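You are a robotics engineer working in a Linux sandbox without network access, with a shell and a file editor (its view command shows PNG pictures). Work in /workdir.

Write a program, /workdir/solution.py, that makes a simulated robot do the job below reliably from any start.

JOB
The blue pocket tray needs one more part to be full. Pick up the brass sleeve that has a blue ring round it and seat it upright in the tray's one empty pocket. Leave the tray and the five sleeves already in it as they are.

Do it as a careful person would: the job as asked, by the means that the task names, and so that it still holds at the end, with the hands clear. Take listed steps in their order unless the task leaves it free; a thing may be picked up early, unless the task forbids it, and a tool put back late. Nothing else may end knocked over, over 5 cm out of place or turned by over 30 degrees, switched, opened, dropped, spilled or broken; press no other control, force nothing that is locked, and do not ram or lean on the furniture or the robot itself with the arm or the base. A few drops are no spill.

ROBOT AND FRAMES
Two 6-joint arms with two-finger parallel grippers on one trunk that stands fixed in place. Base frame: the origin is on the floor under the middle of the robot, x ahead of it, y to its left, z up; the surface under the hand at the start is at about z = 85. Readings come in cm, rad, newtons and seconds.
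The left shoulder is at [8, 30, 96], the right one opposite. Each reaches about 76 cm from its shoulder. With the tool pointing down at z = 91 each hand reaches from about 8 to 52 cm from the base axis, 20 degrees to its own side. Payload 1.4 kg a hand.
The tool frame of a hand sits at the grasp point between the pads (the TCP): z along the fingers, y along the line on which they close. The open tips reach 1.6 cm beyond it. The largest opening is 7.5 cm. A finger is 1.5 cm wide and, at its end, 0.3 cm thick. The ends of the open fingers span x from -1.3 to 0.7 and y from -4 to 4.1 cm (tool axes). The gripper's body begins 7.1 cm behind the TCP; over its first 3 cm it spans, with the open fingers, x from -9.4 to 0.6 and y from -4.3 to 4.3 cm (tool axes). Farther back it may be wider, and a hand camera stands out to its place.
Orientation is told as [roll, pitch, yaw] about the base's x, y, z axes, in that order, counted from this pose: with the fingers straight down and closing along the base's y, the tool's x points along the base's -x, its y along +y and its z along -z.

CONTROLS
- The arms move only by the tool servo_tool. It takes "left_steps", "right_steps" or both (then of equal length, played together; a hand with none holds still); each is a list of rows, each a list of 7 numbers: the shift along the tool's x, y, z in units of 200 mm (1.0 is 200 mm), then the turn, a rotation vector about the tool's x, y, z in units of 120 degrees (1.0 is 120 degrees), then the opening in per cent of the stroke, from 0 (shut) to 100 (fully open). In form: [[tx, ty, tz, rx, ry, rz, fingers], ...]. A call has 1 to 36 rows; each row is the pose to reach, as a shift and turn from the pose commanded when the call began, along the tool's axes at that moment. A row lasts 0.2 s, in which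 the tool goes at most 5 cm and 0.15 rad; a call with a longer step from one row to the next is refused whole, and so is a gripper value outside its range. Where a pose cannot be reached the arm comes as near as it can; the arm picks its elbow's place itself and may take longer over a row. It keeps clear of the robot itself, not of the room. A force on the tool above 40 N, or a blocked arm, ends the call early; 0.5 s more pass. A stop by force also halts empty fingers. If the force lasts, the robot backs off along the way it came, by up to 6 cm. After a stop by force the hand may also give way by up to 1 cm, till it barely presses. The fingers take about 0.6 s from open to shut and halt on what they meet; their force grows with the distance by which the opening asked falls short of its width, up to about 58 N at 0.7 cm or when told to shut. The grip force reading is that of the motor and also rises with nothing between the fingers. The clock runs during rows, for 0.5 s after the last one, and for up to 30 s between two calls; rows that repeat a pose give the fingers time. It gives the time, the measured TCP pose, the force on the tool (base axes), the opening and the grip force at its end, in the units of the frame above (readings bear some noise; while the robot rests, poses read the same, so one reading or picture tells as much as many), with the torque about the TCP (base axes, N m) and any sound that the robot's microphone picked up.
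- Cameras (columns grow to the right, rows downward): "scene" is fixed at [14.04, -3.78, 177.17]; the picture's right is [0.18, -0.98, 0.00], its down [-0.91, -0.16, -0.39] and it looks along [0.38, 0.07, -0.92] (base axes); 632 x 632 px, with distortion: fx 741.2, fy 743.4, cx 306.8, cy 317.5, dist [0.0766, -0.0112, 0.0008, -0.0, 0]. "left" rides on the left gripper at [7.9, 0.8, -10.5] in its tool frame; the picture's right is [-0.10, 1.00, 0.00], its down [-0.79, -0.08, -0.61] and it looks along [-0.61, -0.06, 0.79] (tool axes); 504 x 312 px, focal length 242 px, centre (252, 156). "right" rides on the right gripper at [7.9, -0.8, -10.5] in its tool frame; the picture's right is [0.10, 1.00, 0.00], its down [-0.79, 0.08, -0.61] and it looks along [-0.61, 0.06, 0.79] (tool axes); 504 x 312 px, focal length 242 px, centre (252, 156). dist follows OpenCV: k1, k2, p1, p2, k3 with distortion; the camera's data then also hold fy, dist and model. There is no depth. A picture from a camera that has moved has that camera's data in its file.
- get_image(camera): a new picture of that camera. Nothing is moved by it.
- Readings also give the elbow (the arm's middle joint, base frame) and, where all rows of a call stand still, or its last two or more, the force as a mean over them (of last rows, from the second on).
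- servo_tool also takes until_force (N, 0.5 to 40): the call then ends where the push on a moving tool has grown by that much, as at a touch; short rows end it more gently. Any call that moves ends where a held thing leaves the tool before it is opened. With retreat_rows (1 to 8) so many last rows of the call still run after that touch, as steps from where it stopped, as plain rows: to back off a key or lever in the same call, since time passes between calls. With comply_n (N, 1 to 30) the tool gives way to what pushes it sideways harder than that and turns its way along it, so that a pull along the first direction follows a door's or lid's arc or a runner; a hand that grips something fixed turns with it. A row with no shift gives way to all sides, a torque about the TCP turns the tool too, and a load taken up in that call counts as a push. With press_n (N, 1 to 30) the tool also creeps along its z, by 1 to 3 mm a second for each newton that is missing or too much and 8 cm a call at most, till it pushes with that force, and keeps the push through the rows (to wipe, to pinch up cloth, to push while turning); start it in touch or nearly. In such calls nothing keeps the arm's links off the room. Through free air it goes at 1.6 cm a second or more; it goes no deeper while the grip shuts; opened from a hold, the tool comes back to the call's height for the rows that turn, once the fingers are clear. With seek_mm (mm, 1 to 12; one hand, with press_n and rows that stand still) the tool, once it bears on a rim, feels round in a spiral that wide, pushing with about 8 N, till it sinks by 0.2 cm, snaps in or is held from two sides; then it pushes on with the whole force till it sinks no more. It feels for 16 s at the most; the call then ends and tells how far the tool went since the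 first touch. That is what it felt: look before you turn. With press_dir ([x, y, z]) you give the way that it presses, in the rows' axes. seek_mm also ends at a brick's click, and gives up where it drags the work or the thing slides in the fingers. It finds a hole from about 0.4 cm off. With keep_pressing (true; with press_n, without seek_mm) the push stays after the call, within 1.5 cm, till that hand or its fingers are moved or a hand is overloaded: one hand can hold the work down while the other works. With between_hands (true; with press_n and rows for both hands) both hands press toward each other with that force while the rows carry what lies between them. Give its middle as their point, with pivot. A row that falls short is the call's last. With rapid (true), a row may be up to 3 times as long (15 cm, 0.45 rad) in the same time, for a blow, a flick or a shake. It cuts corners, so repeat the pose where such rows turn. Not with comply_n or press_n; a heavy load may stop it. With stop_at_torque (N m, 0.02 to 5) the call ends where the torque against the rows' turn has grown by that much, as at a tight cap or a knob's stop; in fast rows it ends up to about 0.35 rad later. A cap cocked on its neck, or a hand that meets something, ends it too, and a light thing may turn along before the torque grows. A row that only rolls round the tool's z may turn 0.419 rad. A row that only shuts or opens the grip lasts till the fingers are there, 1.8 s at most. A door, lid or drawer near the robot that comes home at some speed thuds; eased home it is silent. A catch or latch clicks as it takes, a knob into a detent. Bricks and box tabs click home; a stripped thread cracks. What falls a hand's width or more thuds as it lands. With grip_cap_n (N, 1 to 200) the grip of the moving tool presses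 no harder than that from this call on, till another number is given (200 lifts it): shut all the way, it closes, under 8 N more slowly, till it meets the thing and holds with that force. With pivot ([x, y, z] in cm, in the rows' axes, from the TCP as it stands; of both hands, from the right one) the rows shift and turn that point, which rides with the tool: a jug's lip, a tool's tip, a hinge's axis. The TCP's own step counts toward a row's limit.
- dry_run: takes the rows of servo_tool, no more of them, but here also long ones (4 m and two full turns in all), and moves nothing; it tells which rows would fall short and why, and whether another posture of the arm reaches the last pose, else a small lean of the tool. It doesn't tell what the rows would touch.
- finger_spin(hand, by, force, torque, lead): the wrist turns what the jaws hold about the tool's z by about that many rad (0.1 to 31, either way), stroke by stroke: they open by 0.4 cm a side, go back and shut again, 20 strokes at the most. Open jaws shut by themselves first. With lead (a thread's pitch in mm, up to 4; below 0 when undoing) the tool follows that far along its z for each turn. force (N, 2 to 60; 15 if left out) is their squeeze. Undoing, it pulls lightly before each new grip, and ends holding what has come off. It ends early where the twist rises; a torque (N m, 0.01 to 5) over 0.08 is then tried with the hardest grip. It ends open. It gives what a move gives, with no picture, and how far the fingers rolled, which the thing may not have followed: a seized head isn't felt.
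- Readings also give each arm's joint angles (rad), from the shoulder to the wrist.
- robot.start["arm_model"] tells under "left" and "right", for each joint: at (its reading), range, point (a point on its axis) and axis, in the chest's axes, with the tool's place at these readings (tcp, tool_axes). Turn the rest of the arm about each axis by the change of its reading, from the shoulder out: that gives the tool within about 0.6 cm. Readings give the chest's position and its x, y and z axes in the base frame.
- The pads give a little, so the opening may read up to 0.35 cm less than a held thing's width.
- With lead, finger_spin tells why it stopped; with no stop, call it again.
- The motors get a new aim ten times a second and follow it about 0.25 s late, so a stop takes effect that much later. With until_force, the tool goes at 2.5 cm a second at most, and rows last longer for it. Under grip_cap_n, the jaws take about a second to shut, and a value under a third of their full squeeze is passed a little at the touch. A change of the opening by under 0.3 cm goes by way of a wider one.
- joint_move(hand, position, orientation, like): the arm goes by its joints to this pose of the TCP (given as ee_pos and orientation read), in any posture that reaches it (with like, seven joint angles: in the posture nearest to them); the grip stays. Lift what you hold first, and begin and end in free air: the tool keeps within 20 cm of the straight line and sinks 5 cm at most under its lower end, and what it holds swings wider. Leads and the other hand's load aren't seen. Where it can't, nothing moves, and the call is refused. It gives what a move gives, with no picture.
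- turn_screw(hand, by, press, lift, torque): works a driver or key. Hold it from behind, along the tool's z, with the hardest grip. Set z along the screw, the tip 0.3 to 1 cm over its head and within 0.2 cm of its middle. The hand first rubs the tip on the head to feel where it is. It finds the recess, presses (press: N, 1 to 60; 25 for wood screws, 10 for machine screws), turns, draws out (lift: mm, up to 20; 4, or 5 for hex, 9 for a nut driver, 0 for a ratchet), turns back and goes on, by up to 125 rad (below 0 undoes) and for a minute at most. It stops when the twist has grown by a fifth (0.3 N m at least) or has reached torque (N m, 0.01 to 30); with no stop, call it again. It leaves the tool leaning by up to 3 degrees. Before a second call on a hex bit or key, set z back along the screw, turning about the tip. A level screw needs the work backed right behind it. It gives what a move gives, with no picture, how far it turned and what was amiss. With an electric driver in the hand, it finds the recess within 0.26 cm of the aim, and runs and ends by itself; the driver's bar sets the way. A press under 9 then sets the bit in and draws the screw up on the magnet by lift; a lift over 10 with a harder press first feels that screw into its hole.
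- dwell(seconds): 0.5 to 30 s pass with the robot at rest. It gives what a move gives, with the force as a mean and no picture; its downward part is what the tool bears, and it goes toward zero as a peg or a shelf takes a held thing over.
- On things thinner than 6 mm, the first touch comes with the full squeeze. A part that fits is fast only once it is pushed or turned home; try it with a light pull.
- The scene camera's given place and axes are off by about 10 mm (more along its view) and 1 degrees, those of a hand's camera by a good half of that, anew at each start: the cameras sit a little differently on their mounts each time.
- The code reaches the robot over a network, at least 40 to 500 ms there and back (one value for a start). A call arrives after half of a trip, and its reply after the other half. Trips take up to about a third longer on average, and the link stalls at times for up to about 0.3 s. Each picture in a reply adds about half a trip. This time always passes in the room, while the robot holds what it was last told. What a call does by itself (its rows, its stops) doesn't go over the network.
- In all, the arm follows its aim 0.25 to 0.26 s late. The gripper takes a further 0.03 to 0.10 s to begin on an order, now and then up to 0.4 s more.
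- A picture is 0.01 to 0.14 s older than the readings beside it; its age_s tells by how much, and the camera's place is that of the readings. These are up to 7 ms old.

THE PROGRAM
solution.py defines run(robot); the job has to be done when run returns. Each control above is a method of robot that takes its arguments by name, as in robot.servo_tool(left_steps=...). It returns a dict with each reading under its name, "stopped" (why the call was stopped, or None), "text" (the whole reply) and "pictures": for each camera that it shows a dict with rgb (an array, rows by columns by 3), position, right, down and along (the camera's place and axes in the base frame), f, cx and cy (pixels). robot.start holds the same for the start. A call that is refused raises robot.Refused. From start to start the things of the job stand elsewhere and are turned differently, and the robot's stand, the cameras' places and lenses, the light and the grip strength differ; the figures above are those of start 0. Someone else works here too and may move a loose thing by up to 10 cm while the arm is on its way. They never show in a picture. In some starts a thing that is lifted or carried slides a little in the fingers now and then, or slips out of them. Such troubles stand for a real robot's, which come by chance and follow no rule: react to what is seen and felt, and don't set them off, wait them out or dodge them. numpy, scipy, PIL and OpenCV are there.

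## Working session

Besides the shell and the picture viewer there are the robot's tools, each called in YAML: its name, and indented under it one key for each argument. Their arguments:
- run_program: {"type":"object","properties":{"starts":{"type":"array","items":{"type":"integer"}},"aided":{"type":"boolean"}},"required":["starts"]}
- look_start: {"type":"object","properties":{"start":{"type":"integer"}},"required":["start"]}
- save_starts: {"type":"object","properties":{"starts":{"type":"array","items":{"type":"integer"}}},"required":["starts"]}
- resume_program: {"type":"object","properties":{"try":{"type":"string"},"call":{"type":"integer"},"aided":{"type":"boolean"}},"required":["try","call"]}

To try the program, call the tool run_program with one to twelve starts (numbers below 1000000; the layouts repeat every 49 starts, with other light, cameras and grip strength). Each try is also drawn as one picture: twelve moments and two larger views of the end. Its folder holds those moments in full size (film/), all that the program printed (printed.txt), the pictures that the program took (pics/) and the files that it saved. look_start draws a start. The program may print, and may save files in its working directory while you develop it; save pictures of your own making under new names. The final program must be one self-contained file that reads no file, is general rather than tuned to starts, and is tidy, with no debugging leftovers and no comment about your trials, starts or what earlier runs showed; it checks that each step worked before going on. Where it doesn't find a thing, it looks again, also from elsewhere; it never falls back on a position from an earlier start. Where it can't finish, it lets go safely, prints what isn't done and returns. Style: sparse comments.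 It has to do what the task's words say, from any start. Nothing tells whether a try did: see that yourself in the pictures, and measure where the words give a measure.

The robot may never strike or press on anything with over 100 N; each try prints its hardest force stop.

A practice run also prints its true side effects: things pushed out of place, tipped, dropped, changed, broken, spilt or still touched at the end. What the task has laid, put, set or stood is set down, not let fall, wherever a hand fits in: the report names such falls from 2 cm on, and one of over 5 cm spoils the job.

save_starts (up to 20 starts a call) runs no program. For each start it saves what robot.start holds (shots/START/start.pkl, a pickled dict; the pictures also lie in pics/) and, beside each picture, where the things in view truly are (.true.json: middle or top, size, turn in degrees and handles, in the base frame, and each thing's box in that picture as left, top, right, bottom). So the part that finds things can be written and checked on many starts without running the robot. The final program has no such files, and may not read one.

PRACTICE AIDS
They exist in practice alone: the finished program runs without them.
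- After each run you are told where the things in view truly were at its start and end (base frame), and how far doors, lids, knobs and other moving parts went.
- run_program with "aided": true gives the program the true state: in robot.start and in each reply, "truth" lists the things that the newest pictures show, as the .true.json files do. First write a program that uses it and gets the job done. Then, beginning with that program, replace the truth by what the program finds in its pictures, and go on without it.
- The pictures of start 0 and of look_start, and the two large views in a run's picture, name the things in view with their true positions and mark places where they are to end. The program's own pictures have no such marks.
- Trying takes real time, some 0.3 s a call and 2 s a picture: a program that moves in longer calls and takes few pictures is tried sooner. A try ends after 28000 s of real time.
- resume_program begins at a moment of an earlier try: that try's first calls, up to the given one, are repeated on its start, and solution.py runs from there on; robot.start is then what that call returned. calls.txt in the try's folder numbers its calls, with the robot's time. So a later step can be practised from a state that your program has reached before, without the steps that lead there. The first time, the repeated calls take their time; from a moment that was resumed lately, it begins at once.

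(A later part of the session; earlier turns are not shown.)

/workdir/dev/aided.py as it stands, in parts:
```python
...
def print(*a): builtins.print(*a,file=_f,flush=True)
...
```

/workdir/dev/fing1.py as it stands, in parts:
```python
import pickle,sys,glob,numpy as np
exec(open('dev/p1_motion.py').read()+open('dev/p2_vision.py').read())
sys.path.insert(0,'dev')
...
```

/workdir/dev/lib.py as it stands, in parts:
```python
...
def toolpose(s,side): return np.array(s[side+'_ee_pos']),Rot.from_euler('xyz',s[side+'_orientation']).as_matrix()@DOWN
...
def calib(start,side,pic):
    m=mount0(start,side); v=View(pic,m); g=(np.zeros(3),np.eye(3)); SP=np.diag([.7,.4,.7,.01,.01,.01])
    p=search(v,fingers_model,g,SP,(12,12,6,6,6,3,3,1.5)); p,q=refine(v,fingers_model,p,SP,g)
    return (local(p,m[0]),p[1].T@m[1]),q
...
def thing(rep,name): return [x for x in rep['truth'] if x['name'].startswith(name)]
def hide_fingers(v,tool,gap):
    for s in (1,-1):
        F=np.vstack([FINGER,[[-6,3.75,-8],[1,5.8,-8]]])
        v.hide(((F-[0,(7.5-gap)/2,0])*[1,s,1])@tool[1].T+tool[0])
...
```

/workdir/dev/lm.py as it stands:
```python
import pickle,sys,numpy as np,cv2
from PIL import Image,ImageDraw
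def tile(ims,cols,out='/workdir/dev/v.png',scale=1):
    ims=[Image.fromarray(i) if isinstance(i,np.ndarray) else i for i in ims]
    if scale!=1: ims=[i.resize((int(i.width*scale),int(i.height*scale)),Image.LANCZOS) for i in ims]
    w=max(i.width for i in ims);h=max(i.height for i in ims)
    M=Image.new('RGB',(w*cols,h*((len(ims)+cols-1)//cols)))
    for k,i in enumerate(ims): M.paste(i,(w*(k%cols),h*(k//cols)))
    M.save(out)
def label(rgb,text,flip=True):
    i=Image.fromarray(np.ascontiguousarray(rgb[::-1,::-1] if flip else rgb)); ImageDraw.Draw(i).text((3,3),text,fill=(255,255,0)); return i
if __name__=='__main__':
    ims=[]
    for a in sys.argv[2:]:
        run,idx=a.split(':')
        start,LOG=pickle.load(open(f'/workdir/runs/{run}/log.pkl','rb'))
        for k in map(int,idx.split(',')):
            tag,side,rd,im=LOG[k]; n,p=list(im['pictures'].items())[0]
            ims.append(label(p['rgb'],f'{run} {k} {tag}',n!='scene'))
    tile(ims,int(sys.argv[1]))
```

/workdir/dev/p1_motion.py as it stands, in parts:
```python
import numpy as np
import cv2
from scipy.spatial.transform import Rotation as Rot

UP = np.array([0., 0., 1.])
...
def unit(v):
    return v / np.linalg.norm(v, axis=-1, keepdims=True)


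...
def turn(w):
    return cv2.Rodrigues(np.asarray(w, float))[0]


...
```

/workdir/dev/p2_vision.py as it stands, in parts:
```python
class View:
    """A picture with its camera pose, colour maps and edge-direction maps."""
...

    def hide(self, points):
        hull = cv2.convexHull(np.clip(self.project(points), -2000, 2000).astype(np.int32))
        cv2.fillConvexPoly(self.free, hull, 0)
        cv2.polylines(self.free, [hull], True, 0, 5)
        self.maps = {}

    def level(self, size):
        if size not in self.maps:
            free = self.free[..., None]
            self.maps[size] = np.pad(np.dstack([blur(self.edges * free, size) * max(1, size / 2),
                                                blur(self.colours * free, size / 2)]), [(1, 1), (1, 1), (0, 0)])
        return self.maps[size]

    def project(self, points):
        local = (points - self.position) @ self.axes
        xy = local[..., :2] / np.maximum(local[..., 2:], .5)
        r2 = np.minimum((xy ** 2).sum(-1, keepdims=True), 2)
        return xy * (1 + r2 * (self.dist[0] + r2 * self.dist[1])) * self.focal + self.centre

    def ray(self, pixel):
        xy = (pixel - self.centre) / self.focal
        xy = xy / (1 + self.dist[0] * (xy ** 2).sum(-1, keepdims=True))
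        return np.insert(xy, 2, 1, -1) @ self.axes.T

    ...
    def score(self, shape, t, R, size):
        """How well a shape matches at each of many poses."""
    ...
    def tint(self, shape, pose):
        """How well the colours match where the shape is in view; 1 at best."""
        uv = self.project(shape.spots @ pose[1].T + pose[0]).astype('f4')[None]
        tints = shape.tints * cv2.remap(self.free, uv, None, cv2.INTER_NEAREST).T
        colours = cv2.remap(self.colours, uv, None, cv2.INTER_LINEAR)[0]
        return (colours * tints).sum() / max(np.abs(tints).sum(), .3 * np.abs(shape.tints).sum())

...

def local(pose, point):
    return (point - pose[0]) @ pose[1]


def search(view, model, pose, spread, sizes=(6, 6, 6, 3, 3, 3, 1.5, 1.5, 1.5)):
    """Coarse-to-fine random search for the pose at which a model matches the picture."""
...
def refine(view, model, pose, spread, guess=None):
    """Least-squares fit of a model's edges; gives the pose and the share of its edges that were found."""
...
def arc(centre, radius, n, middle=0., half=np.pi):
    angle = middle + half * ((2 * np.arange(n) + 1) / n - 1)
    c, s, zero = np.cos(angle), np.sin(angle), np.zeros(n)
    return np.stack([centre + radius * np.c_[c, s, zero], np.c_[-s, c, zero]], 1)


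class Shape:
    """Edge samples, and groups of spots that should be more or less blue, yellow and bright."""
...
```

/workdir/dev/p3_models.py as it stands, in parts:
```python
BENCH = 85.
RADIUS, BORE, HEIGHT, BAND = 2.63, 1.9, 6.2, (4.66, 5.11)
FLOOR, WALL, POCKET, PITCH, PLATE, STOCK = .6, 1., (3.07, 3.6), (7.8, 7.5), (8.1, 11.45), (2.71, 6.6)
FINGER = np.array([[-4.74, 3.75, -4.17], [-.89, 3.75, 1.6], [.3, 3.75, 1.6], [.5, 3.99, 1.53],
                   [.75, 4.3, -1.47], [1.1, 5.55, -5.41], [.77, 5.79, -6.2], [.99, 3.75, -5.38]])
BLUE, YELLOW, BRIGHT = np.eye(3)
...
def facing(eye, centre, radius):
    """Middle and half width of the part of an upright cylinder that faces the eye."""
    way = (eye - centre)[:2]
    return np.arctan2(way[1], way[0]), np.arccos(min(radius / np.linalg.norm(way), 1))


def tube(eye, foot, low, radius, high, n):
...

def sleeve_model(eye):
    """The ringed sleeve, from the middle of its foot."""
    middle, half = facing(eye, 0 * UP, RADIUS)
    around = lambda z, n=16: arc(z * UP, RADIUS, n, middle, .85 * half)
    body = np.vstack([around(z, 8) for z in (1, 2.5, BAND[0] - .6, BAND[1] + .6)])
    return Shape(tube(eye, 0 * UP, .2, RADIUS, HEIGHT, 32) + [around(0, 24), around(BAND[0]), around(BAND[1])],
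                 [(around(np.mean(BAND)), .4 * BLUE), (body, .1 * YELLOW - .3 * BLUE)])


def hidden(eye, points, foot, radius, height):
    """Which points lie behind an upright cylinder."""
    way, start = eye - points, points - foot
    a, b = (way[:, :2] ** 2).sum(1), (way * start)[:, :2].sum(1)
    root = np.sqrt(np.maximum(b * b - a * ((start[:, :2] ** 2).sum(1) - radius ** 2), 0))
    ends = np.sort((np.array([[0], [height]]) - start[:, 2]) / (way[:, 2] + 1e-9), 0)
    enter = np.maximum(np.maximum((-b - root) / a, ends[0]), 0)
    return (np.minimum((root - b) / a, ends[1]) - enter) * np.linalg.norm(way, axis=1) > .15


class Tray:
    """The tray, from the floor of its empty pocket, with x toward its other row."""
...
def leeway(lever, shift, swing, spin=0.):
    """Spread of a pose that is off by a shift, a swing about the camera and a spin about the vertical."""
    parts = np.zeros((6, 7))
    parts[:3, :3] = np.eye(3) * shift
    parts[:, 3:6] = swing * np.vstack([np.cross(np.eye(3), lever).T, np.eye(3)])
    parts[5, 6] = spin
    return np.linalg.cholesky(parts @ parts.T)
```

```bash
cd /workdir; python3 - <<'E'
s=open('dev/p2_vision.py').read()
old=s[s.index("    def hide(self"):s.index("    def level(")]
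new='''    def without(self, *bodies):
        """The same view with the outlines of these point sets masked."""
        view = copy.copy(self)
        view.free, view.maps = self.free.copy(), {}
        for points in bodies:
            hull = cv2.convexHull(np.clip(self.project(points), -2000, 2000).astype(np.int32))
            cv2.fillConvexPoly(view.free, hull, 0)
            cv2.polylines(view.free, [hull], True, 0, 5)
        return view

'''
s=s.replace(old,new)
s=s.replace('''def local(pose, point):
    return (point - pose[0]) @ pose[1]
''','''def local(pose, points):
    return (points - pose[0]) @ pose[1]


def world(pose, points):
    return points @ pose[1].T + pose[0]


def relative(pose, other):
    return local(pose, other[0]), pose[1].T @ other[1]


def compose(pose, other):
    return world(pose, other[0]), pose[1] @ other[1]
''').replace("self.project(shape.spots @ pose[1].T + pose[0])","self.project(world(pose, shape.spots))")
open('dev/p2_vision.py','w').write(s)
s=open('dev/p1_motion.py').read()
s=s.replace("import numpy as np\nimport cv2\n","import copy\nfrom collections import namedtuple\nfrom functools import partial\n\nimport cv2\nimport numpy as np\n")
open('dev/p1_motion.py','w').write(s)
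s=open('dev/p3_models.py').read()
old=s[s.index("def sleeve_model"):s.index("def hidden")]
new='''def sleeve_model(eye, sunk=False):
    """The ringed sleeve, from the middle of its foot; a pocket's wall hides the foot of a sunk one."""
    middle, half = facing(eye, 0 * UP, RADIUS)
    around = lambda z, n=16: arc(z * UP, RADIUS, n, middle, .85 * half)
    body = np.vstack([around(z, 8) for z in (1.5, 2.8, BAND[0] - .6, BAND[1] + .6)])
    edges = tube(eye, 0 * UP, 1.5 if sunk else .2, RADIUS, HEIGHT, 32) + [around(z) for z in BAND]
    return Shape(edges + ([] if sunk else [around(0, 24)]),
                 [(around(np.mean(BAND)), .4 * BLUE), (body, .1 * YELLOW - .3 * BLUE)])


'''
s=s.replace(old,new)
open('dev/p3_models.py','w').write(s)
E
cat > dev/p4_find.py <<'E'


Fit = namedtuple('Fit', 'model pose share tint')


def fit(view, model, guess, shift, swing, spin=0.):
    spread = leeway(guess[0] - view.position, shift, swing, spin)
    pose, share = refine(view, model, search(view, model, guess, spread), spread, guess)
    return Fit(model, pose, share, view.tint(model(local(pose, view.position)), pose))


def best_fit(fits):
    good = [f for f in fits if f.share > .6 and f.tint > .5]
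    return max(good, key=lambda f: f.share + f.tint, default=None)


def spun(angles):
    return Rot.from_rotvec(np.multiply.outer(angles, UP)).as_matrix()


def peaks(points, scores, apart, count):
    """Indices of the best points that lie apart from each other."""
    scores, best = scores.copy(), []
    while len(best) < count and np.isfinite(scores).any():
        best.append(scores.argmax())
        scores[np.linalg.norm(points - points[best[-1]], axis=1) < apart] = -np.inf
    return best


def scan(view, shape, t, R, size):
    R = np.broadcast_to(R, (len(t), 3, 3))
    return np.concatenate([view.score(shape, t[k:k + 500], R[k:k + 500], size) for k in range(0, len(t), 500)])


def find_rims(view, level=BENCH):
    """Feet of what look like upright sleeves on the bench, and how clear each one is."""
    top = (HEIGHT + .5) * UP
    shape = Shape([arc(top, RADIUS, 20), arc(top, BORE, 16)],
                  [(arc(top, (RADIUS + BORE) / 2, 16), .5 * BRIGHT), (arc(top, 1.4, 10), -.3 * BRIGHT)])
    grid = np.mgrid[25:92:.45, -60:60:.45, level:level + 1].reshape(3, -1).T
    scores = scan(view, shape, grid, np.eye(3), 1.5)
    best = [k for k in peaks(grid, scores, 4, 20) if scores[k] > .5]
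    return grid[best], scores[best]


def find_tray(view, rims, scores, swing):
    """The tray whose filled pockets best explain the rims."""
    turns, options = spun(np.radians(np.arange(0, 360, 4))), []
    for tray in map(Tray, (-1, 0, 1)):
        slots = np.vstack([0 * UP, tray.filled]) @ turns.swapaxes(1, 2)
        for rim in rims:
            for k in range(1, 6):
                places = slots + rim - slots[:, k:k + 1]
                near = (np.exp(-((places[:, :, None] - rims) ** 2).sum(-1)) * scores).max(2)
                votes = near[:, 1:].sum(1) - near[:, 0]
                best = votes.argmax()
                options.append((votes[best], tray, (places[best, 0] + FLOOR * UP, turns[best])))
    marks = np.array([np.r_[t, 10 * R[:2, 0]] for _, _, (t, R) in options])
    return best_fit([fit(view, *options[k][1:], .6, swing, .03)
                     for k in peaks(marks, np.array([option[0] for option in options]), 3, 4)])


def track_tray(view, tray, near=False):
    """The tray at or around the place where it was last seen."""
    found = near and best_fit([fit(view, tray.model, tray.pose, .4, .02, .01)])
    if found and found.share > .7:
        return found
    t, R = tray.pose
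    grid = np.mgrid[-12:12.1:1.2, -12:12.1:1.2, -1.2:1.3:1.2, -.2:.21:.2].reshape(4, -1).T
    places, turns = t + grid[:, :3], spun(grid[:, 3]) @ R
    scores = scan(view, tray.model(local(tray.pose, view.position)), places, turns, 6)
    guesses = [tray.pose] + [(places[k], turns[k]) for k in peaks(places, scores, 3, 3)]
    return best_fit([fit(view, tray.model, guess, .8, .04, .06) for guess in guesses])


def find_sleeve(view, guess=None, sunk=False):
    """The ringed sleeve: near the guess, or else wherever a thin blue band shows."""
    model = partial(sleeve_model, sunk=sunk)
    found = guess and best_fit([fit(view, model, guess, .4, .03)])
    if found and found.share > .75:
        return found
    band = cv2.morphologyEx(view.blue, cv2.MORPH_TOPHAT, np.ones((19, 1))) * (view.blue > .2) * view.free
    pixels = np.argwhere(band > .2)[:, ::-1]
    seeds = pixels[peaks(pixels, band[band > .2], 3, 400)]
    if len(seeds) == 0:
        return found
    rays = np.multiply.outer(np.geomspace(7, 50, 24), view.ray(seeds)).reshape(-1, 3)
    feet = view.position + rays + RADIUS * unit(rays * [1, 1, 0]) - np.mean(BAND) * UP
    turns = spun(np.arctan2(-rays[:, 1], -rays[:, 0]))
    scores = scan(view, model(np.array([18., 0, 14])), feet, turns, 3)
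    scores[feet[:, 2] < BENCH - 5] = -np.inf
    return best_fit([fit(view, model, (feet[k], np.eye(3)), .6, .05) for k in peaks(feet, scores, 3, 4)]
                    + ([found] if found else []))
E
python3 - <<'E'
s=open('/workdir/dev/lib.py').read()
s=s[:s.index("def hide_fingers")]+'''def fingers_of(tool,gap):
    F=np.vstack([FINGER,[[-6,3.75,-8],[1,5.8,-8]]])
    return [world(tool,(F-[0,(7.5-gap)/2,0])*[1,s,1]) for s in (1,-1)]
def hull_of(pose): return world(pose,np.vstack([arc(z*UP,RADIUS,24)[:,0] for z in (0,HEIGHT)]))
'''
open('/workdir/dev/lib.py','w').write(s)
E
cat > dev/v3.py <<'E'
exec(open('dev/lib.py').read())
rng=np.random.default_rng(1)
for f in sorted(glob.glob('runs/00[78]*/log.pkl'))[int(sys.argv[1])::2]:
    start,LOG=pickle.load(open(f,'rb')); M={}; out=[]; pk=np.array(thing(start,'front middle')[0]['top'])
    for k,(tag,side,rd,im) in enumerate(LOG):
        if side not in im['pictures']: continue
        pic=im['pictures'][side]
        if side not in M: M[side]=calib(start,side,pic)[0]
        if tag not in ('hover','pre','near','at','shut','lift','over','back','open','trouble','down'): continue
        tool=toolpose(rd,side); v=View(pic,compose(tool,M[side])); vf=v.without(*fingers_of(tool,rd[side+'_grip_width']))
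        c=thing(im,'blue'); c=np.array(c[0]['centre'])-3.1*UP if c else None
        sunk=c is not None and np.linalg.norm(c-pk)<1
        t0=time.time(); F=find_sleeve(vf,None,sunk)
        s=f'{k}{tag}:'+(('none' if c is None else 'MISS') if not F else 'FALSE' if c is None else f'{F.share:.2f}/{F.tint:.2f}/{np.linalg.norm(F.pose[0]-c):.1f}')
        if tag in('over','back','trouble'):
            w=vf.without(hull_of(F.pose)) if F else vf
            G=track_tray(w,Fit(Tray(0),(pk+rng.normal(size=3)*[4,4,.5],turn(UP*rng.normal()*.1)),0,0))
            s+=' T'+('MISS' if not G else f'{G.share:.2f}/{G.tint:.2f}/{np.linalg.norm(G.pose[0]-pk):.1f}')
        out.append(s)
    print(f[5:16],'  '.join(out),round(time.time()-t0,1),flush=True)
E
export OMP_NUM_THREADS=1; time (python3 dev/v3.py 0 > /tmp/a0 & python3 dev/v3.py 1 > /tmp/a1; wait); cat /tmp/a0 /tmp/a1
```

```text
007_start12 1hover:0.99/0.96/0.2  2pre:0.97/0.96/0.4  3near:0.99/0.96/0.3  4at:0.98/0.96/0.3  5shut:0.95/0.96/0.3  6lift:0.94/0.96/0.4  7over:0.96/0.98/0.4 T0.95/0.99/0.6  15open:0.99/0.91/0.2  16back:0.96/0.82/0.5 T0.91/0.92/0.4 3.0
007_start4/ 1hover:0.99/0.97/1.9  2pre:0.97/0.97/1.5  3near:0.99/0.97/1.1  4at:0.97/0.97/1.0  5shut:0.99/0.97/1.0  6lift:0.99/0.97/0.8  8down:0.96/0.96/1.3  10open:0.90/0.96/1.3  11back:0.98/0.96/1.7 T0.88/0.95/2.0  13hover:0.95/0.94/1.1  14pre:0.95/0.96/0.8  15near:0.98/0.95/0.6  16at:0.97/0.96/0.6  17shut:MISS  18lift:MISS  19over:0.87/0.99/0.4 T0.95/0.98/0.8  27open:0.90/0.93/0.1  28back:0.98/0.85/0.7 T0.92/0.94/0.7 2.9
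008_start10 1hover:0.96/0.93/0.6  2pre:0.94/0.96/0.6  3near:0.93/0.96/0.3  4at:0.93/0.96/0.5  5shut:MISS  6lift:0.94/0.96/0.4  7over:0.94/0.98/0.7 T0.92/0.98/0.7  15open:0.88/0.94/0.6  16back:0.97/0.94/0.4 T0.90/0.94/0.7 2.9
008_start13 1hover:0.94/0.99/1.1  2pre:0.93/0.99/0.9  3near:0.97/0.99/1.0  4at:0.99/0.99/0.9  5shut:MISS  6lift:0.99/0.99/1.2  8down:MISS  10open:0.97/0.99/0.9  11back:0.98/0.99/1.1 TMISS  13hover:0.97/0.99/0.9  14pre:0.98/0.99/0.8  15near:0.99/0.99/0.7  16at:0.98/0.99/0.7  17shut:0.97/0.99/0.7  18lift:0.99/0.99/0.9  19over:0.97/1.00/0.6 T0.94/0.99/0.9  27open:0.97/0.96/0.4  28back:0.98/0.90/0.8 T0.94/0.96/0.8 2.9
007_start3/ 1hover:0.93/0.91/0.6  2pre:0.87/0.94/0.6  3near:0.90/0.94/0.6  4at:0.94/0.95/0.5  5shut:0.64/0.94/0.9  6lift:0.94/0.95/0.7  8down:MISS  10open:0.93/0.95/0.5  11back:0.97/0.94/0.7 TMISS  13hover:0.95/0.92/0.6  14pre:0.95/0.94/0.6  15near:0.94/0.94/0.5  16at:0.96/0.94/0.4  17shut:MISS  18lift:0.94/0.94/0.6  19over:0.74/0.98/0.6 T0.93/0.99/0.7  27open:0.96/0.92/0.3  28back:0.93/0.85/0.5 T0.90/0.94/0.5 3.0
007_start8/ 1hover:0.96/0.98/1.7  2pre:0.97/0.98/1.5  3near:0.94/0.98/1.4  4at:0.96/0.98/1.4  5shut:0.97/0.98/1.4  6lift:0.97/0.98/2.1  7over:0.96/0.99/0.8 T0.93/0.94/1.3  15open:0.86/0.96/0.6  16back:0.97/0.88/1.0 T0.92/0.92/1.0 3.0
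008_start11 1hover:0.99/0.97/1.8  2pre:0.97/0.96/1.6  3near:0.97/0.96/1.2  4at:0.92/0.97/1.2  5shut:1.00/0.97/1.1  6lift:0.95/0.96/5.2  8down:0.99/0.97/2.4  10open:0.94/0.97/2.0  11back:0.97/0.98/3.6 T0.87/0.95/6.1  12trouble:0.87/0.93/2.3 T0.86/0.91/1.7  13trouble:0.84/0.90/5.6 TMISS  16hover:0.97/0.96/1.1  17pre:0.96/0.96/0.9  18near:0.98/0.96/1.0  19at:0.88/0.97/0.8  20shut:MISS  21lift:MISS  22over:0.83/0.99/0.7 T0.96/0.98/1.1  30open:0.89/0.94/0.4  31back:0.98/0.87/0.9 T0.95/0.95/0.9 2.8
008_start14 1hover:0.97/0.97/2.0  2pre:0.97/0.97/1.6  3near:0.99/0.97/1.5  4at:0.79/0.97/1.2  5shut:0.82/0.97/1.2  6lift:0.80/0.97/1.4  7over:0.78/0.99/0.9 T0.95/0.98/1.7  15open:0.67/0.92/0.5  16back:0.97/0.85/1.6 T0.91/0.95/1.6 3.1
008_start40 1hover:0.89/0.93/4.2  2pre:0.98/0.96/3.8  3near:MISS  4trouble:MISS T0.94/0.97/1.0  5trouble:0.71/0.68/41.8 TMISS 1.8
008_start6/ 1hover:0.92/0.95/1.8  2pre:0.94/0.95/1.6  3near:0.97/0.94/1.6  4at:MISS  5shut:MISS  6trouble:MISS T0.88/0.95/0.9  7trouble:MISS T0.88/0.74/2.3  10hover:0.98/0.95/1.8  11pre:0.92/0.95/1.5  12near:0.88/0.95/1.3  13at:0.95/0.95/1.4  14shut:0.98/0.95/1.5  15lift:0.99/0.94/1.9  17down:0.99/0.95/1.6  19open:0.99/0.94/1.5  20back:0.99/0.95/1.8 T0.85/0.87/2.0  22hover:0.97/0.95/0.3  23pre:0.96/0.96/0.3  24near:0.97/0.96/0.3  25at:0.98/0.96/0.3  26shut:0.97/0.96/0.4  27lift:MISS  28over:0.96/0.98/0.2 T0.92/0.97/0.7  36open:0.98/0.92/0.1  37back:0.97/0.91/0.4 T0.93/0.95/0.6 3.2<string>:67: RuntimeWarning: Mean of empty slice.
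numpy/_core/_methods.py:136: RuntimeWarning: invalid value encountered in divide
  ret = um.true_divide(
Traceback (most recent call last):
  File "/workdir/dev/v3.py", line 17, in <module>
    G=track_tray(w,Fit(Tray(0),(pk+rng.normal(size=3)*[4,4,.5],turn(UP*rng.normal()*.1)),0,0))
  File "<string>", line 73, in track_tray
  File "<string>", line 8, in fit
  File "<string>", line 145, in refine
  File "<string>", line 81, in offsets
cv2.error: OpenCV(4.12.0) /io/opencv/modules/imgproc/src/imgwarp.cpp:1703: error: (-215:Assertion failed) !_map1.empty() in function 'remap'


real	1m34.438s
user	2m29.996s
sys	0m4.456s
```

```bash
cd /workdir; ls; ls dev runs; cat dev/p1_motion.py
```

```text
dev
pics
runs
shots
solution.py
start0
dev:
aided.py
base.py
exp1.py
exp2.py
exp3.py
fing0.py
fing1.py
fing2.py
kin.py
lib.py
list.py
lm.py
m0.png
m1.png
m2.png
m3.png
mont.py
p1_motion.py
p2_vision.py
p3_models.py
p4_find.py
rect.py
s1.py
t1.py
t2.py
t3.py
t4.py
v.png
v1.py
v2.py
v3.py
zoom.py

runs:
002_start1
005_start1
006_start9
007_start12
007_start3
007_start4
007_start8
008_start10
008_start11
008_start13
008_start14
008_start35
008_start40
008_start5
008_start6
009_start40
010_start40
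011_start11
012_start4
import copy
from collections import namedtuple
from functools import partial

import cv2
import numpy as np
from scipy.spatial.transform import Rotation as Rot

UP = np.array([0., 0., 1.])
DOWN = np.diag([-1., 1., -1.])
JOINTS = [0, 1, 3, 4, 5, 6]
SAG = np.array([0, .63, .70, 5.2, 3.4, 3.4]) * 1e-3      # rad per cm of lever, under the sleeve's weight
FRICTION = np.array([4.5, 12, 9.5, 6.5, 6, 4.5]) * 1e-3  # rad by which a moving joint trails
ELBOW_MIN = .58
OPENING = 7.5


class Trouble(Exception):
    """A step did not work; the job starts over from a new look."""


def unit(v):
    return v / np.linalg.norm(v, axis=-1, keepdims=True)


def flat(v):
    return np.array([v[0], v[1], 0.])


def turn(w):
    return cv2.Rodrigues(np.asarray(w, float))[0]


def rotvec(R):
    return Rot.from_matrix(R).as_rotvec()


def tool_axes(yaw, tilt):
    return turn(yaw * UP) @ turn([0, -tilt, 0]) @ DOWN


class Arm:
    """Moves one soft arm, commanding it ahead of its sag and friction."""

    def __init__(self, robot, side):
        self.robot, self.side, self.reading = robot, side, robot.start
        model = robot.start['arm_model'][side]
        chest = np.array(robot.start['chest position'])
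        axes = np.array(robot.start['chest axes']).T
        self.zero = np.array(model['at'])[JOINTS]
        self.points = np.array(model['point'])[JOINTS] @ axes.T + chest
        self.axes = unit(np.array(model['axis'])[JOINTS] @ axes.T)
        self.tcp0 = axes @ model['tcp'] + chest
        self.tool0 = Rot.from_matrix(axes @ np.array(model['tool_axes']).T).as_matrix()
        self.low, self.high = (np.array(model['range'])[JOINTS] + [.05, -.05]).T
        self.low[2] = ELBOW_MIN
        self.base = flat(self.points[0])
        self.command = self.pose
        self.bias = np.zeros((2, 6))
        self.load, self.width = 0., OPENING

    @property
    def q(self):
        return np.array(self.reading[self.side + '_joint angles'])[JOINTS]

    @property
    def pose(self):
        R = Rot.from_euler('xyz', self.reading[self.side + '_orientation']).as_matrix() @ DOWN
        return np.array(self.reading[self.side + '_ee_pos']), R

    @property
    def gap(self):
        return self.reading[self.side + '_grip_width']

    def forward(self, q):
        R, t, points, axes = np.eye(3), np.zeros(3), [], []
        for point, axis, angle in zip(self.points, self.axes, q - self.zero):
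            points.append(R @ point + t)
            axes.append(R @ axis)
            R = R @ turn(axis * angle)
            t = points[-1] - R @ point
        p = R @ self.tcp0 + t
        return p, R @ self.tool0, np.hstack([np.cross(axes, p - np.array(points)), axes]).T

    def inverse(self, p, R, q=None):
        """Joint angles that come nearest to a pose, and how far off they leave it (cm)."""
        q = np.clip(self.q if q is None else q, self.low, self.high)
        weight = np.array([1, 1, 1, 20, 20, 20.])
        for _ in range(25):
            here, axes, J = self.forward(q)
            miss = weight * np.r_[p - here, rotvec(R @ axes.T)]
            J = weight[:, None] * J
            for _ in range(2):
                step = np.linalg.solve(J.T @ J + .1 * np.eye(6), J.T @ miss)
                J = J * ~((q <= self.low) & (step < 0) | (q >= self.high) & (step > 0))
            if np.abs(step).max() < 1e-4:
                break
            q = np.clip(q + step * min(1, .3 / np.abs(step).max()), self.low, self.high)
        return q, np.linalg.norm(miss)

    def bearing(self, p):
        return np.arctan2(p[1] - self.base[1], p[0] - self.base[0])

    def move(self, *poses, step=2., load=None, width=None, hold=1):
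        """Go through the poses in eased straight lines, taking up or giving off load on the way."""
        path, last, q = [], self.pose, self.q
        for p, R in poses:
            shift, w = p - last[0], rotvec(R @ last[1].T)
            before, q = q, self.inverse(p, R, q)[0]
            rate = .03 + .05 * np.clip(min(q[2], before[2]) - ELBOW_MIN, 0, 1)
            n = int(max(np.linalg.norm(shift) / step, np.linalg.norm(w) / .07, np.abs(q - before).max() / rate)) + 2
            path += [(last[0] + shift * s, turn(w * s) @ last[1]) for s in np.sin(np.arange(1, n + 1) / n * np.pi / 2) ** 2]
            last = p, R
        if load is None:
            load = self.load
        path += path[-1:] * (int(np.ceil(6 * abs(load - self.load))) - len(path))
        start = q = self.q
        way, commands = np.zeros(6), []
        for k, pose in enumerate(path):
            before, q = q, self.inverse(*pose, q)[0]
            way = np.clip(way + (q - before) / .002, -1, 1)
            share = self.load + np.clip(load - self.load, -(k + 1) / 6, (k + 1) / 6)
            lead = share * (SAG * self.forward(q)[2][2] + self.bias[1]) + self.bias[0]
            commands.append(self.forward(q + lead + FRICTION * way)[:2])
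        steady = load == self.load and load in (0, 1)
        self.load = load
        self.play(commands + commands[-1:] * hold, width)
        if steady:
            self.bias[int(load)] += .4 * np.clip(q - self.q, -.015, .015)

    def fingers(self, width):
        self.play([self.command] * 4, width)

    def play(self, commands, width=None):
        if width is not None:
            self.width = width
        dense, last = [], self.command
        for p, R in commands:
            shift, w = p - last[0], rotvec(R @ last[1].T)
            n = int(max(np.linalg.norm(shift) / 4.5, np.linalg.norm(w) / .14)) + 1
            dense += [(last[0] + shift * k / n, turn(w * k / n) @ last[1]) for k in range(1, n + 1)]
            last = p, R
        for first in range(0, len(dense), 36):
            p0, R0 = self.command
            part = dense[first:first + 36]
            rows = [np.r_[R0.T @ (p - p0) / 20, rotvec(R0.T @ R) / np.radians(120),
                          100 * self.width / OPENING].tolist() for p, R in part]
            self.reading = self.robot.servo_tool(**{self.side + '_steps': rows})
            self.command = part[-1]
            if self.reading['stopped']:
                self.command = self.pose
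                raise Trouble(self.reading['stopped'])
```

```bash
cd /workdir; cat dev/p2_vision.py dev/p3_models.py
```

```text
class View:
    """A picture with its camera pose, colour maps and edge-direction maps."""

    def __init__(self, picture, pose=None):
        self.position, self.axes = pose or camera_pose(picture)
        self.focal = np.array([picture['f'], picture.get('fy', picture['f'])])
        self.centre = np.array([picture['cx'], picture['cy']]) - .5
        self.dist = picture.get('dist', [0, 0])
        rgb = blur(picture['rgb'].astype('f4'), 1) + 20
        light, blue = np.log(rgb.mean(2)), np.log(rgb[..., 2] / rgb[..., 0])
        light, blue = light - np.median(light), blue - np.median(blue)
        self.blue = blue
        self.colours = np.dstack([np.clip((blue - .2) / .12, -1, 1), np.clip(-blue / .2, -1, 1),
                                  np.clip((light - blur(light, 8)) / .35, -1, 1)])
        self.channels = np.dstack([rgb.mean(2) / blur(rgb.mean(2), 6), blue])
        slope = np.stack([cv2.Sobel(self.channels, -1, *d) / 8 for d in ((1, 0), (0, 1))], -1) @ [1, 1j]
        edges = (slope ** 2).sum(2) / ((np.abs(slope) ** 2).sum(2) + .02 ** 2)
        self.edges = np.dstack([edges.real, edges.imag]).astype('f4')
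        self.free = np.ones(blue.shape, 'f4')
        self.maps = {}

    def without(self, *bodies):
        """The same view with the outlines of these point sets masked."""
        view = copy.copy(self)
        view.free, view.maps = self.free.copy(), {}
        for points in bodies:
            hull = cv2.convexHull(np.clip(self.project(points), -2000, 2000).astype(np.int32))
            cv2.fillConvexPoly(view.free, hull, 0)
            cv2.polylines(view.free, [hull], True, 0, 5)
        return view

    def level(self, size):
        if size not in self.maps:
            free = self.free[..., None]
            self.maps[size] = np.pad(np.dstack([blur(self.edges * free, size) * max(1, size / 2),
                                                blur(self.colours * free, size / 2)]), [(1, 1), (1, 1), (0, 0)])
        return self.maps[size]

    def project(self, points):
        local = (points - self.position) @ self.axes
        xy = local[..., :2] / np.maximum(local[..., 2:], .5)
        r2 = np.minimum((xy ** 2).sum(-1, keepdims=True), 2)
        return xy * (1 + r2 * (self.dist[0] + r2 * self.dist[1])) * self.focal + self.centre

    def ray(self, pixel):
        xy = (pixel - self.centre) / self.focal
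        xy = xy / (1 + self.dist[0] * (xy ** 2).sum(-1, keepdims=True))
        return np.insert(xy, 2, 1, -1) @ self.axes.T

    def trace(self, edges):
        """Pixels and unit normals of edge samples (point, tangent)."""
        pixels = self.project(edges[..., 0, :])
        along = self.project(edges[..., 0, :] + .01 * edges[..., 1, :]) - pixels
        return pixels, unit(along[..., ::-1] * [1, -1] + 1e-9)

    def score(self, shape, t, R, size):
        """How well a shape matches at each of many poses."""
        maps = self.level(size)
        look = lambda uv: maps[np.clip(uv[..., 1] + 1.5, 0, len(maps) - 1).astype(int),
                               np.clip(uv[..., 0] + 1.5, 0, maps.shape[1] - 1).astype(int)]
        points, tangents, spots = (x @ np.swapaxes(R, -1, -2) for x in (*shape.edges.swapaxes(0, 1), shape.spots))
        pixels, normal = self.trace(np.stack(np.broadcast_arrays(points + t[:, None], tangents), -2))
        x, y = normal[..., 0], normal[..., 1]
        found = look(pixels)
        score = (found[..., 0] * (x * x - y * y) + found[..., 1] * 2 * x * y).mean(1)
        return score + (look(self.project(spots + t[:, None]))[..., 2:] * shape.tints).sum((1, 2))

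    def tint(self, shape, pose):
        """How well the colours match where the shape is in view; 1 at best."""
        uv = self.project(world(pose, shape.spots)).astype('f4')[None]
        tints = shape.tints * cv2.remap(self.free, uv, None, cv2.INTER_NEAREST).T
        colours = cv2.remap(self.colours, uv, None, cv2.INTER_LINEAR)[0]
        return (colours * tints).sum() / max(np.abs(tints).sum(), .3 * np.abs(shape.tints).sum())

    def offsets(self, pixels, normals, reach):
        """Distance along each normal to the best edge nearby, and how clear that edge is."""
        steps = np.arange(-reach - 1, reach + 1.1, .5)
        uv = (pixels[:, None] + steps[:, None] * normals[:, None]).astype('f4')
        profile = cv2.remap(self.channels, uv, None, cv2.INTER_LINEAR, borderMode=cv2.BORDER_REPLICATE)
        slope = np.linalg.norm(profile[:, 2:] - profile[:, :-2], axis=2)
        left, mid, right = slope[:, :-2], slope[:, 1:-1], slope[:, 2:]
        steps = steps[2:-2]
        way = cv2.remap(self.edges, uv[:, 2:-2], None, cv2.INTER_LINEAR) @ [1, 1j]
        clear = np.clip((way * (normals @ [1, -1j])[:, None] ** 2).real, 0, 1) * ((mid > left) & (mid >= right))
        best = np.arange(len(uv)), (clear * mid ** .3 * np.exp(-(steps / reach) ** 2)).argmax(1)
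        shift = (right - left)[best] / (2 * mid - left - right + 1e-6)[best] / 4
        seen = cv2.remap(self.free, uv, None, cv2.INTER_NEAREST).min(1)
        return steps[best[1]] + np.clip(shift, -.25, .25), clear[best] * seen, seen


def blur(image, size):
    return cv2.GaussianBlur(image, (0, 0), size)


def camera_pose(picture):
    axes = np.array([picture['right'], picture['down'], picture['along']]).T
    return np.array(picture['position']), Rot.from_matrix(axes).as_matrix()


def local(pose, points):
    return (points - pose[0]) @ pose[1]


def world(pose, points):
    return points @ pose[1].T + pose[0]


def relative(pose, other):
    return local(pose, other[0]), pose[1].T @ other[1]


def compose(pose, other):
    return world(pose, other[0]), pose[1] @ other[1]


def search(view, model, pose, spread, sizes=(6, 6, 6, 3, 3, 3, 1.5, 1.5, 1.5)):
    """Coarse-to-fine random search for the pose at which a model matches the picture."""
    random = np.random.default_rng(0)
    mean, cover = np.zeros(6), np.eye(6)
    for size in sizes:
        shape = model(local(moved(pose, spread @ mean), view.position))
        tries = np.vstack([mean, random.multivariate_normal(mean, cover, 300)])
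        change = tries @ spread.T
        score = view.score(shape, pose[0] + change[:, :3], Rot.from_rotvec(change[:, 3:]).as_matrix() @ pose[1], size)
        best = tries[np.argsort(.004 * (tries ** 2).sum(1) - score)[:24]]
        mean, cover = best[:10].mean(0), np.cov(best.T) + .15 * cover
    return moved(pose, spread @ mean)


def moved(pose, change):
    return pose[0] + change[:3], turn(change[3:]) @ pose[1]


def refine(view, model, pose, spread, guess=None):
    """Least-squares fit of a model's edges; gives the pose and the share of its edges that were found."""
    guess = guess or pose
    stiff = np.linalg.inv(spread @ spread.T)
    for reach in (5, 5, 4, 3, 3, 2, 2):
        edges = model(local(pose, view.position)).edges @ pose[1].T
        lever = edges[:, 0].copy()
        edges[:, 0] += pose[0]
        pixels, normals = view.trace(edges)
        offset, clear, seen = view.offsets(pixels, normals, reach)
        J = np.stack([((view.project(edges[:, 0] + .01 * e) - pixels) * normals).sum(1) * 100 for e in np.eye(3)], 1)
        J = np.hstack([J, np.cross(lever, J)])
        drift = np.r_[pose[0] - guess[0], rotvec(pose[1] @ guess[1].T)]
        step = np.zeros(6)
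        for _ in range(3):
            weight = clear / (1 + ((offset - J @ step) / (.3 * reach)) ** 2) / 2
            step = np.linalg.solve(J.T * weight @ J + stiff, J.T @ (weight * offset) - stiff @ drift)
        pose = moved(pose, step)
    return pose, ((clear > .3) & (np.abs(offset) < 1.5)).sum() / max(seen.sum(), .3 * len(seen))


def line(a, b, n):
    a, b = np.array(a, float), np.array(b, float)
    return np.stack([a + (np.arange(n)[:, None] + .5) / n * (b - a), np.tile(unit(b - a), (n, 1))], 1)


def arc(centre, radius, n, middle=0., half=np.pi):
    angle = middle + half * ((2 * np.arange(n) + 1) / n - 1)
    c, s, zero = np.cos(angle), np.sin(angle), np.zeros(n)
    return np.stack([centre + radius * np.c_[c, s, zero], np.c_[-s, c, zero]], 1)


class Shape:
    """Edge samples, and groups of spots that should be more or less blue, yellow and bright."""

    def __init__(self, edges, groups=(), shown=None):
        keep = lambda x, points: x if shown is None else x[shown(points)]
        self.edges = np.vstack(edges)
        self.edges = keep(self.edges, self.edges[:, 0])
        groups = [(keep(x[:, 0], x[:, 0]), tint) for x, tint in groups]
        self.spots = np.vstack([np.zeros((0, 3))] + [x for x, _ in groups])
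        self.tints = np.vstack([np.zeros((0, 3))] + [np.tile(t, (len(x), 1)) / max(len(x), 1) for x, t in groups])


BENCH = 85.
RADIUS, BORE, HEIGHT, BAND = 2.63, 1.9, 6.2, (4.66, 5.11)
FLOOR, WALL, POCKET, PITCH, PLATE, STOCK = .6, 1., (3.07, 3.6), (7.8, 7.5), (8.1, 11.45), (2.71, 6.6)
FINGER = np.array([[-4.74, 3.75, -4.17], [-.89, 3.75, 1.6], [.3, 3.75, 1.6], [.5, 3.99, 1.53],
                   [.75, 4.3, -1.47], [1.1, 5.55, -5.41], [.77, 5.79, -6.2], [.99, 3.75, -5.38]])
BLUE, YELLOW, BRIGHT = np.eye(3)


def fingers_model(eye):
    return Shape([line(FINGER[a] * [1, side, 1], FINGER[b] * [1, side, 1], n) for side in (1, -1)
                  for a, b, n in ((0, 1, 14), (1, 2, 3), (3, 4, 10), (4, 5, 14), (5, 6, 5), (2, 7, 8))])


def facing(eye, centre, radius):
    """Middle and half width of the part of an upright cylinder that faces the eye."""
    way = (eye - centre)[:2]
    return np.arctan2(way[1], way[0]), np.arccos(min(radius / np.linalg.norm(way), 1))


def tube(eye, foot, low, radius, high, n):
    middle, half = facing(eye, foot, radius)
    top = foot + high * UP
    edges = [arc(top, radius, n, middle, np.pi if eye[2] > top[2] else half)]
    if eye[2] - top[2] > .15 * np.linalg.norm(eye - top):
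        edges.append(arc(top, BORE, n * 3 // 4))
    if half > .3:
        for angle in (middle - half, middle + half):
            side = foot + radius * np.array([np.cos(angle), np.sin(angle), 0])
            edges.append(line(side + low * UP, side + (high - .3) * UP, n // 2))
    return edges


def sleeve_model(eye, sunk=False):
    """The ringed sleeve, from the middle of its foot; a pocket's wall hides the foot of a sunk one."""
    middle, half = facing(eye, 0 * UP, RADIUS)
    around = lambda z, n=16: arc(z * UP, RADIUS, n, middle, .85 * half)
    body = np.vstack([around(z, 8) for z in (1.5, 2.8, BAND[0] - .6, BAND[1] + .6)])
    edges = tube(eye, 0 * UP, 1.5 if sunk else .2, RADIUS, HEIGHT, 32) + [around(z) for z in BAND]
    return Shape(edges + ([] if sunk else [around(0, 24)]),
                 [(around(np.mean(BAND)), .4 * BLUE), (body, .1 * YELLOW - .3 * BLUE)])


def hidden(eye, points, foot, radius, height):
    """Which points lie behind an upright cylinder."""
    way, start = eye - points, points - foot
    a, b = (way[:, :2] ** 2).sum(1), (way * start)[:, :2].sum(1)
    root = np.sqrt(np.maximum(b * b - a * ((start[:, :2] ** 2).sum(1) - radius ** 2), 0))
    ends = np.sort((np.array([[0], [height]]) - start[:, 2]) / (way[:, 2] + 1e-9), 0)
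    enter = np.maximum(np.maximum((-b - root) / a, ends[0]), 0)
    return (np.minimum((root - b) / a, ends[1]) - enter) * np.linalg.norm(way, axis=1) > .15


class Tray:
    """The tray, from the floor of its empty pocket, with x toward its other row."""

    def __init__(self, column):
        self.slots = np.array([[i * PITCH[0], (j - column) * PITCH[1], 0] for i in (0, 1) for j in (-1, 0, 1)])
        self.filled = self.slots[np.abs(self.slots).sum(1) > 0]
        self.middle = self.slots.mean(0)

    def outline(self, margin, z, n):
        corners = self.middle + np.array([[1, 1, 0], [-1, 1, 0], [-1, -1, 0], [1, -1, 0]]) * np.r_[np.add(PLATE, margin), 0]
        return np.vstack([line(corners[k - 1] + z * UP, corners[k] + z * UP, n) for k in range(4)])

    def __call__(self, eye):
        edges = [self.outline(0, 0, 24)]
        for slot in self.slots:
            n = 24 if slot.any() else 48
            edges += [arc(slot + WALL * UP, r, n) for r in POCKET]
            edges.append(arc(slot, POCKET[1], n // 2, *facing(eye, slot, POCKET[1])))
        for slot in self.filled:
            edges += tube(eye, slot, WALL + .5, *STOCK, 20)
        rims = np.vstack([arc(slot + WALL * UP, np.mean(POCKET), 12) for slot in self.slots])
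        empty = np.vstack([arc(WALL * UP, r, 8) for r in (1, 2, 3.2)])
        tops = np.vstack([arc(slot + STOCK[1] * UP, (RADIUS + BORE) / 2, 12) for slot in self.filled])
        bores = np.vstack([arc(slot + STOCK[1] * UP, 1.2, 6) for slot in self.filled])

        def shown(points):
            behind = [hidden(eye, points, slot, *STOCK) for slot in self.filled]
            behind += [hidden(eye, points, slot, POCKET[1], WALL) for slot in self.slots]
            return ~np.any(behind, 0)

        return Shape(edges, [(np.vstack([rims, self.outline(-.5, 0, 10)]), .15 * BLUE), (empty, .1 * BLUE),
                             (self.outline(1.5, -FLOOR, 10), -.1 * BLUE), (tops, .1 * (BRIGHT - BLUE)),
                             (bores, -.05 * (BRIGHT + BLUE))], shown)


def leeway(lever, shift, swing, spin=0.):
    """Spread of a pose that is off by a shift, a swing about the camera and a spin about the vertical."""
    parts = np.zeros((6, 7))
    parts[:3, :3] = np.eye(3) * shift
    parts[:, 3:6] = swing * np.vstack([np.cross(np.eye(3), lever).T, np.eye(3)])
    parts[5, 6] = spin
    return np.linalg.cholesky(parts @ parts.T)
```

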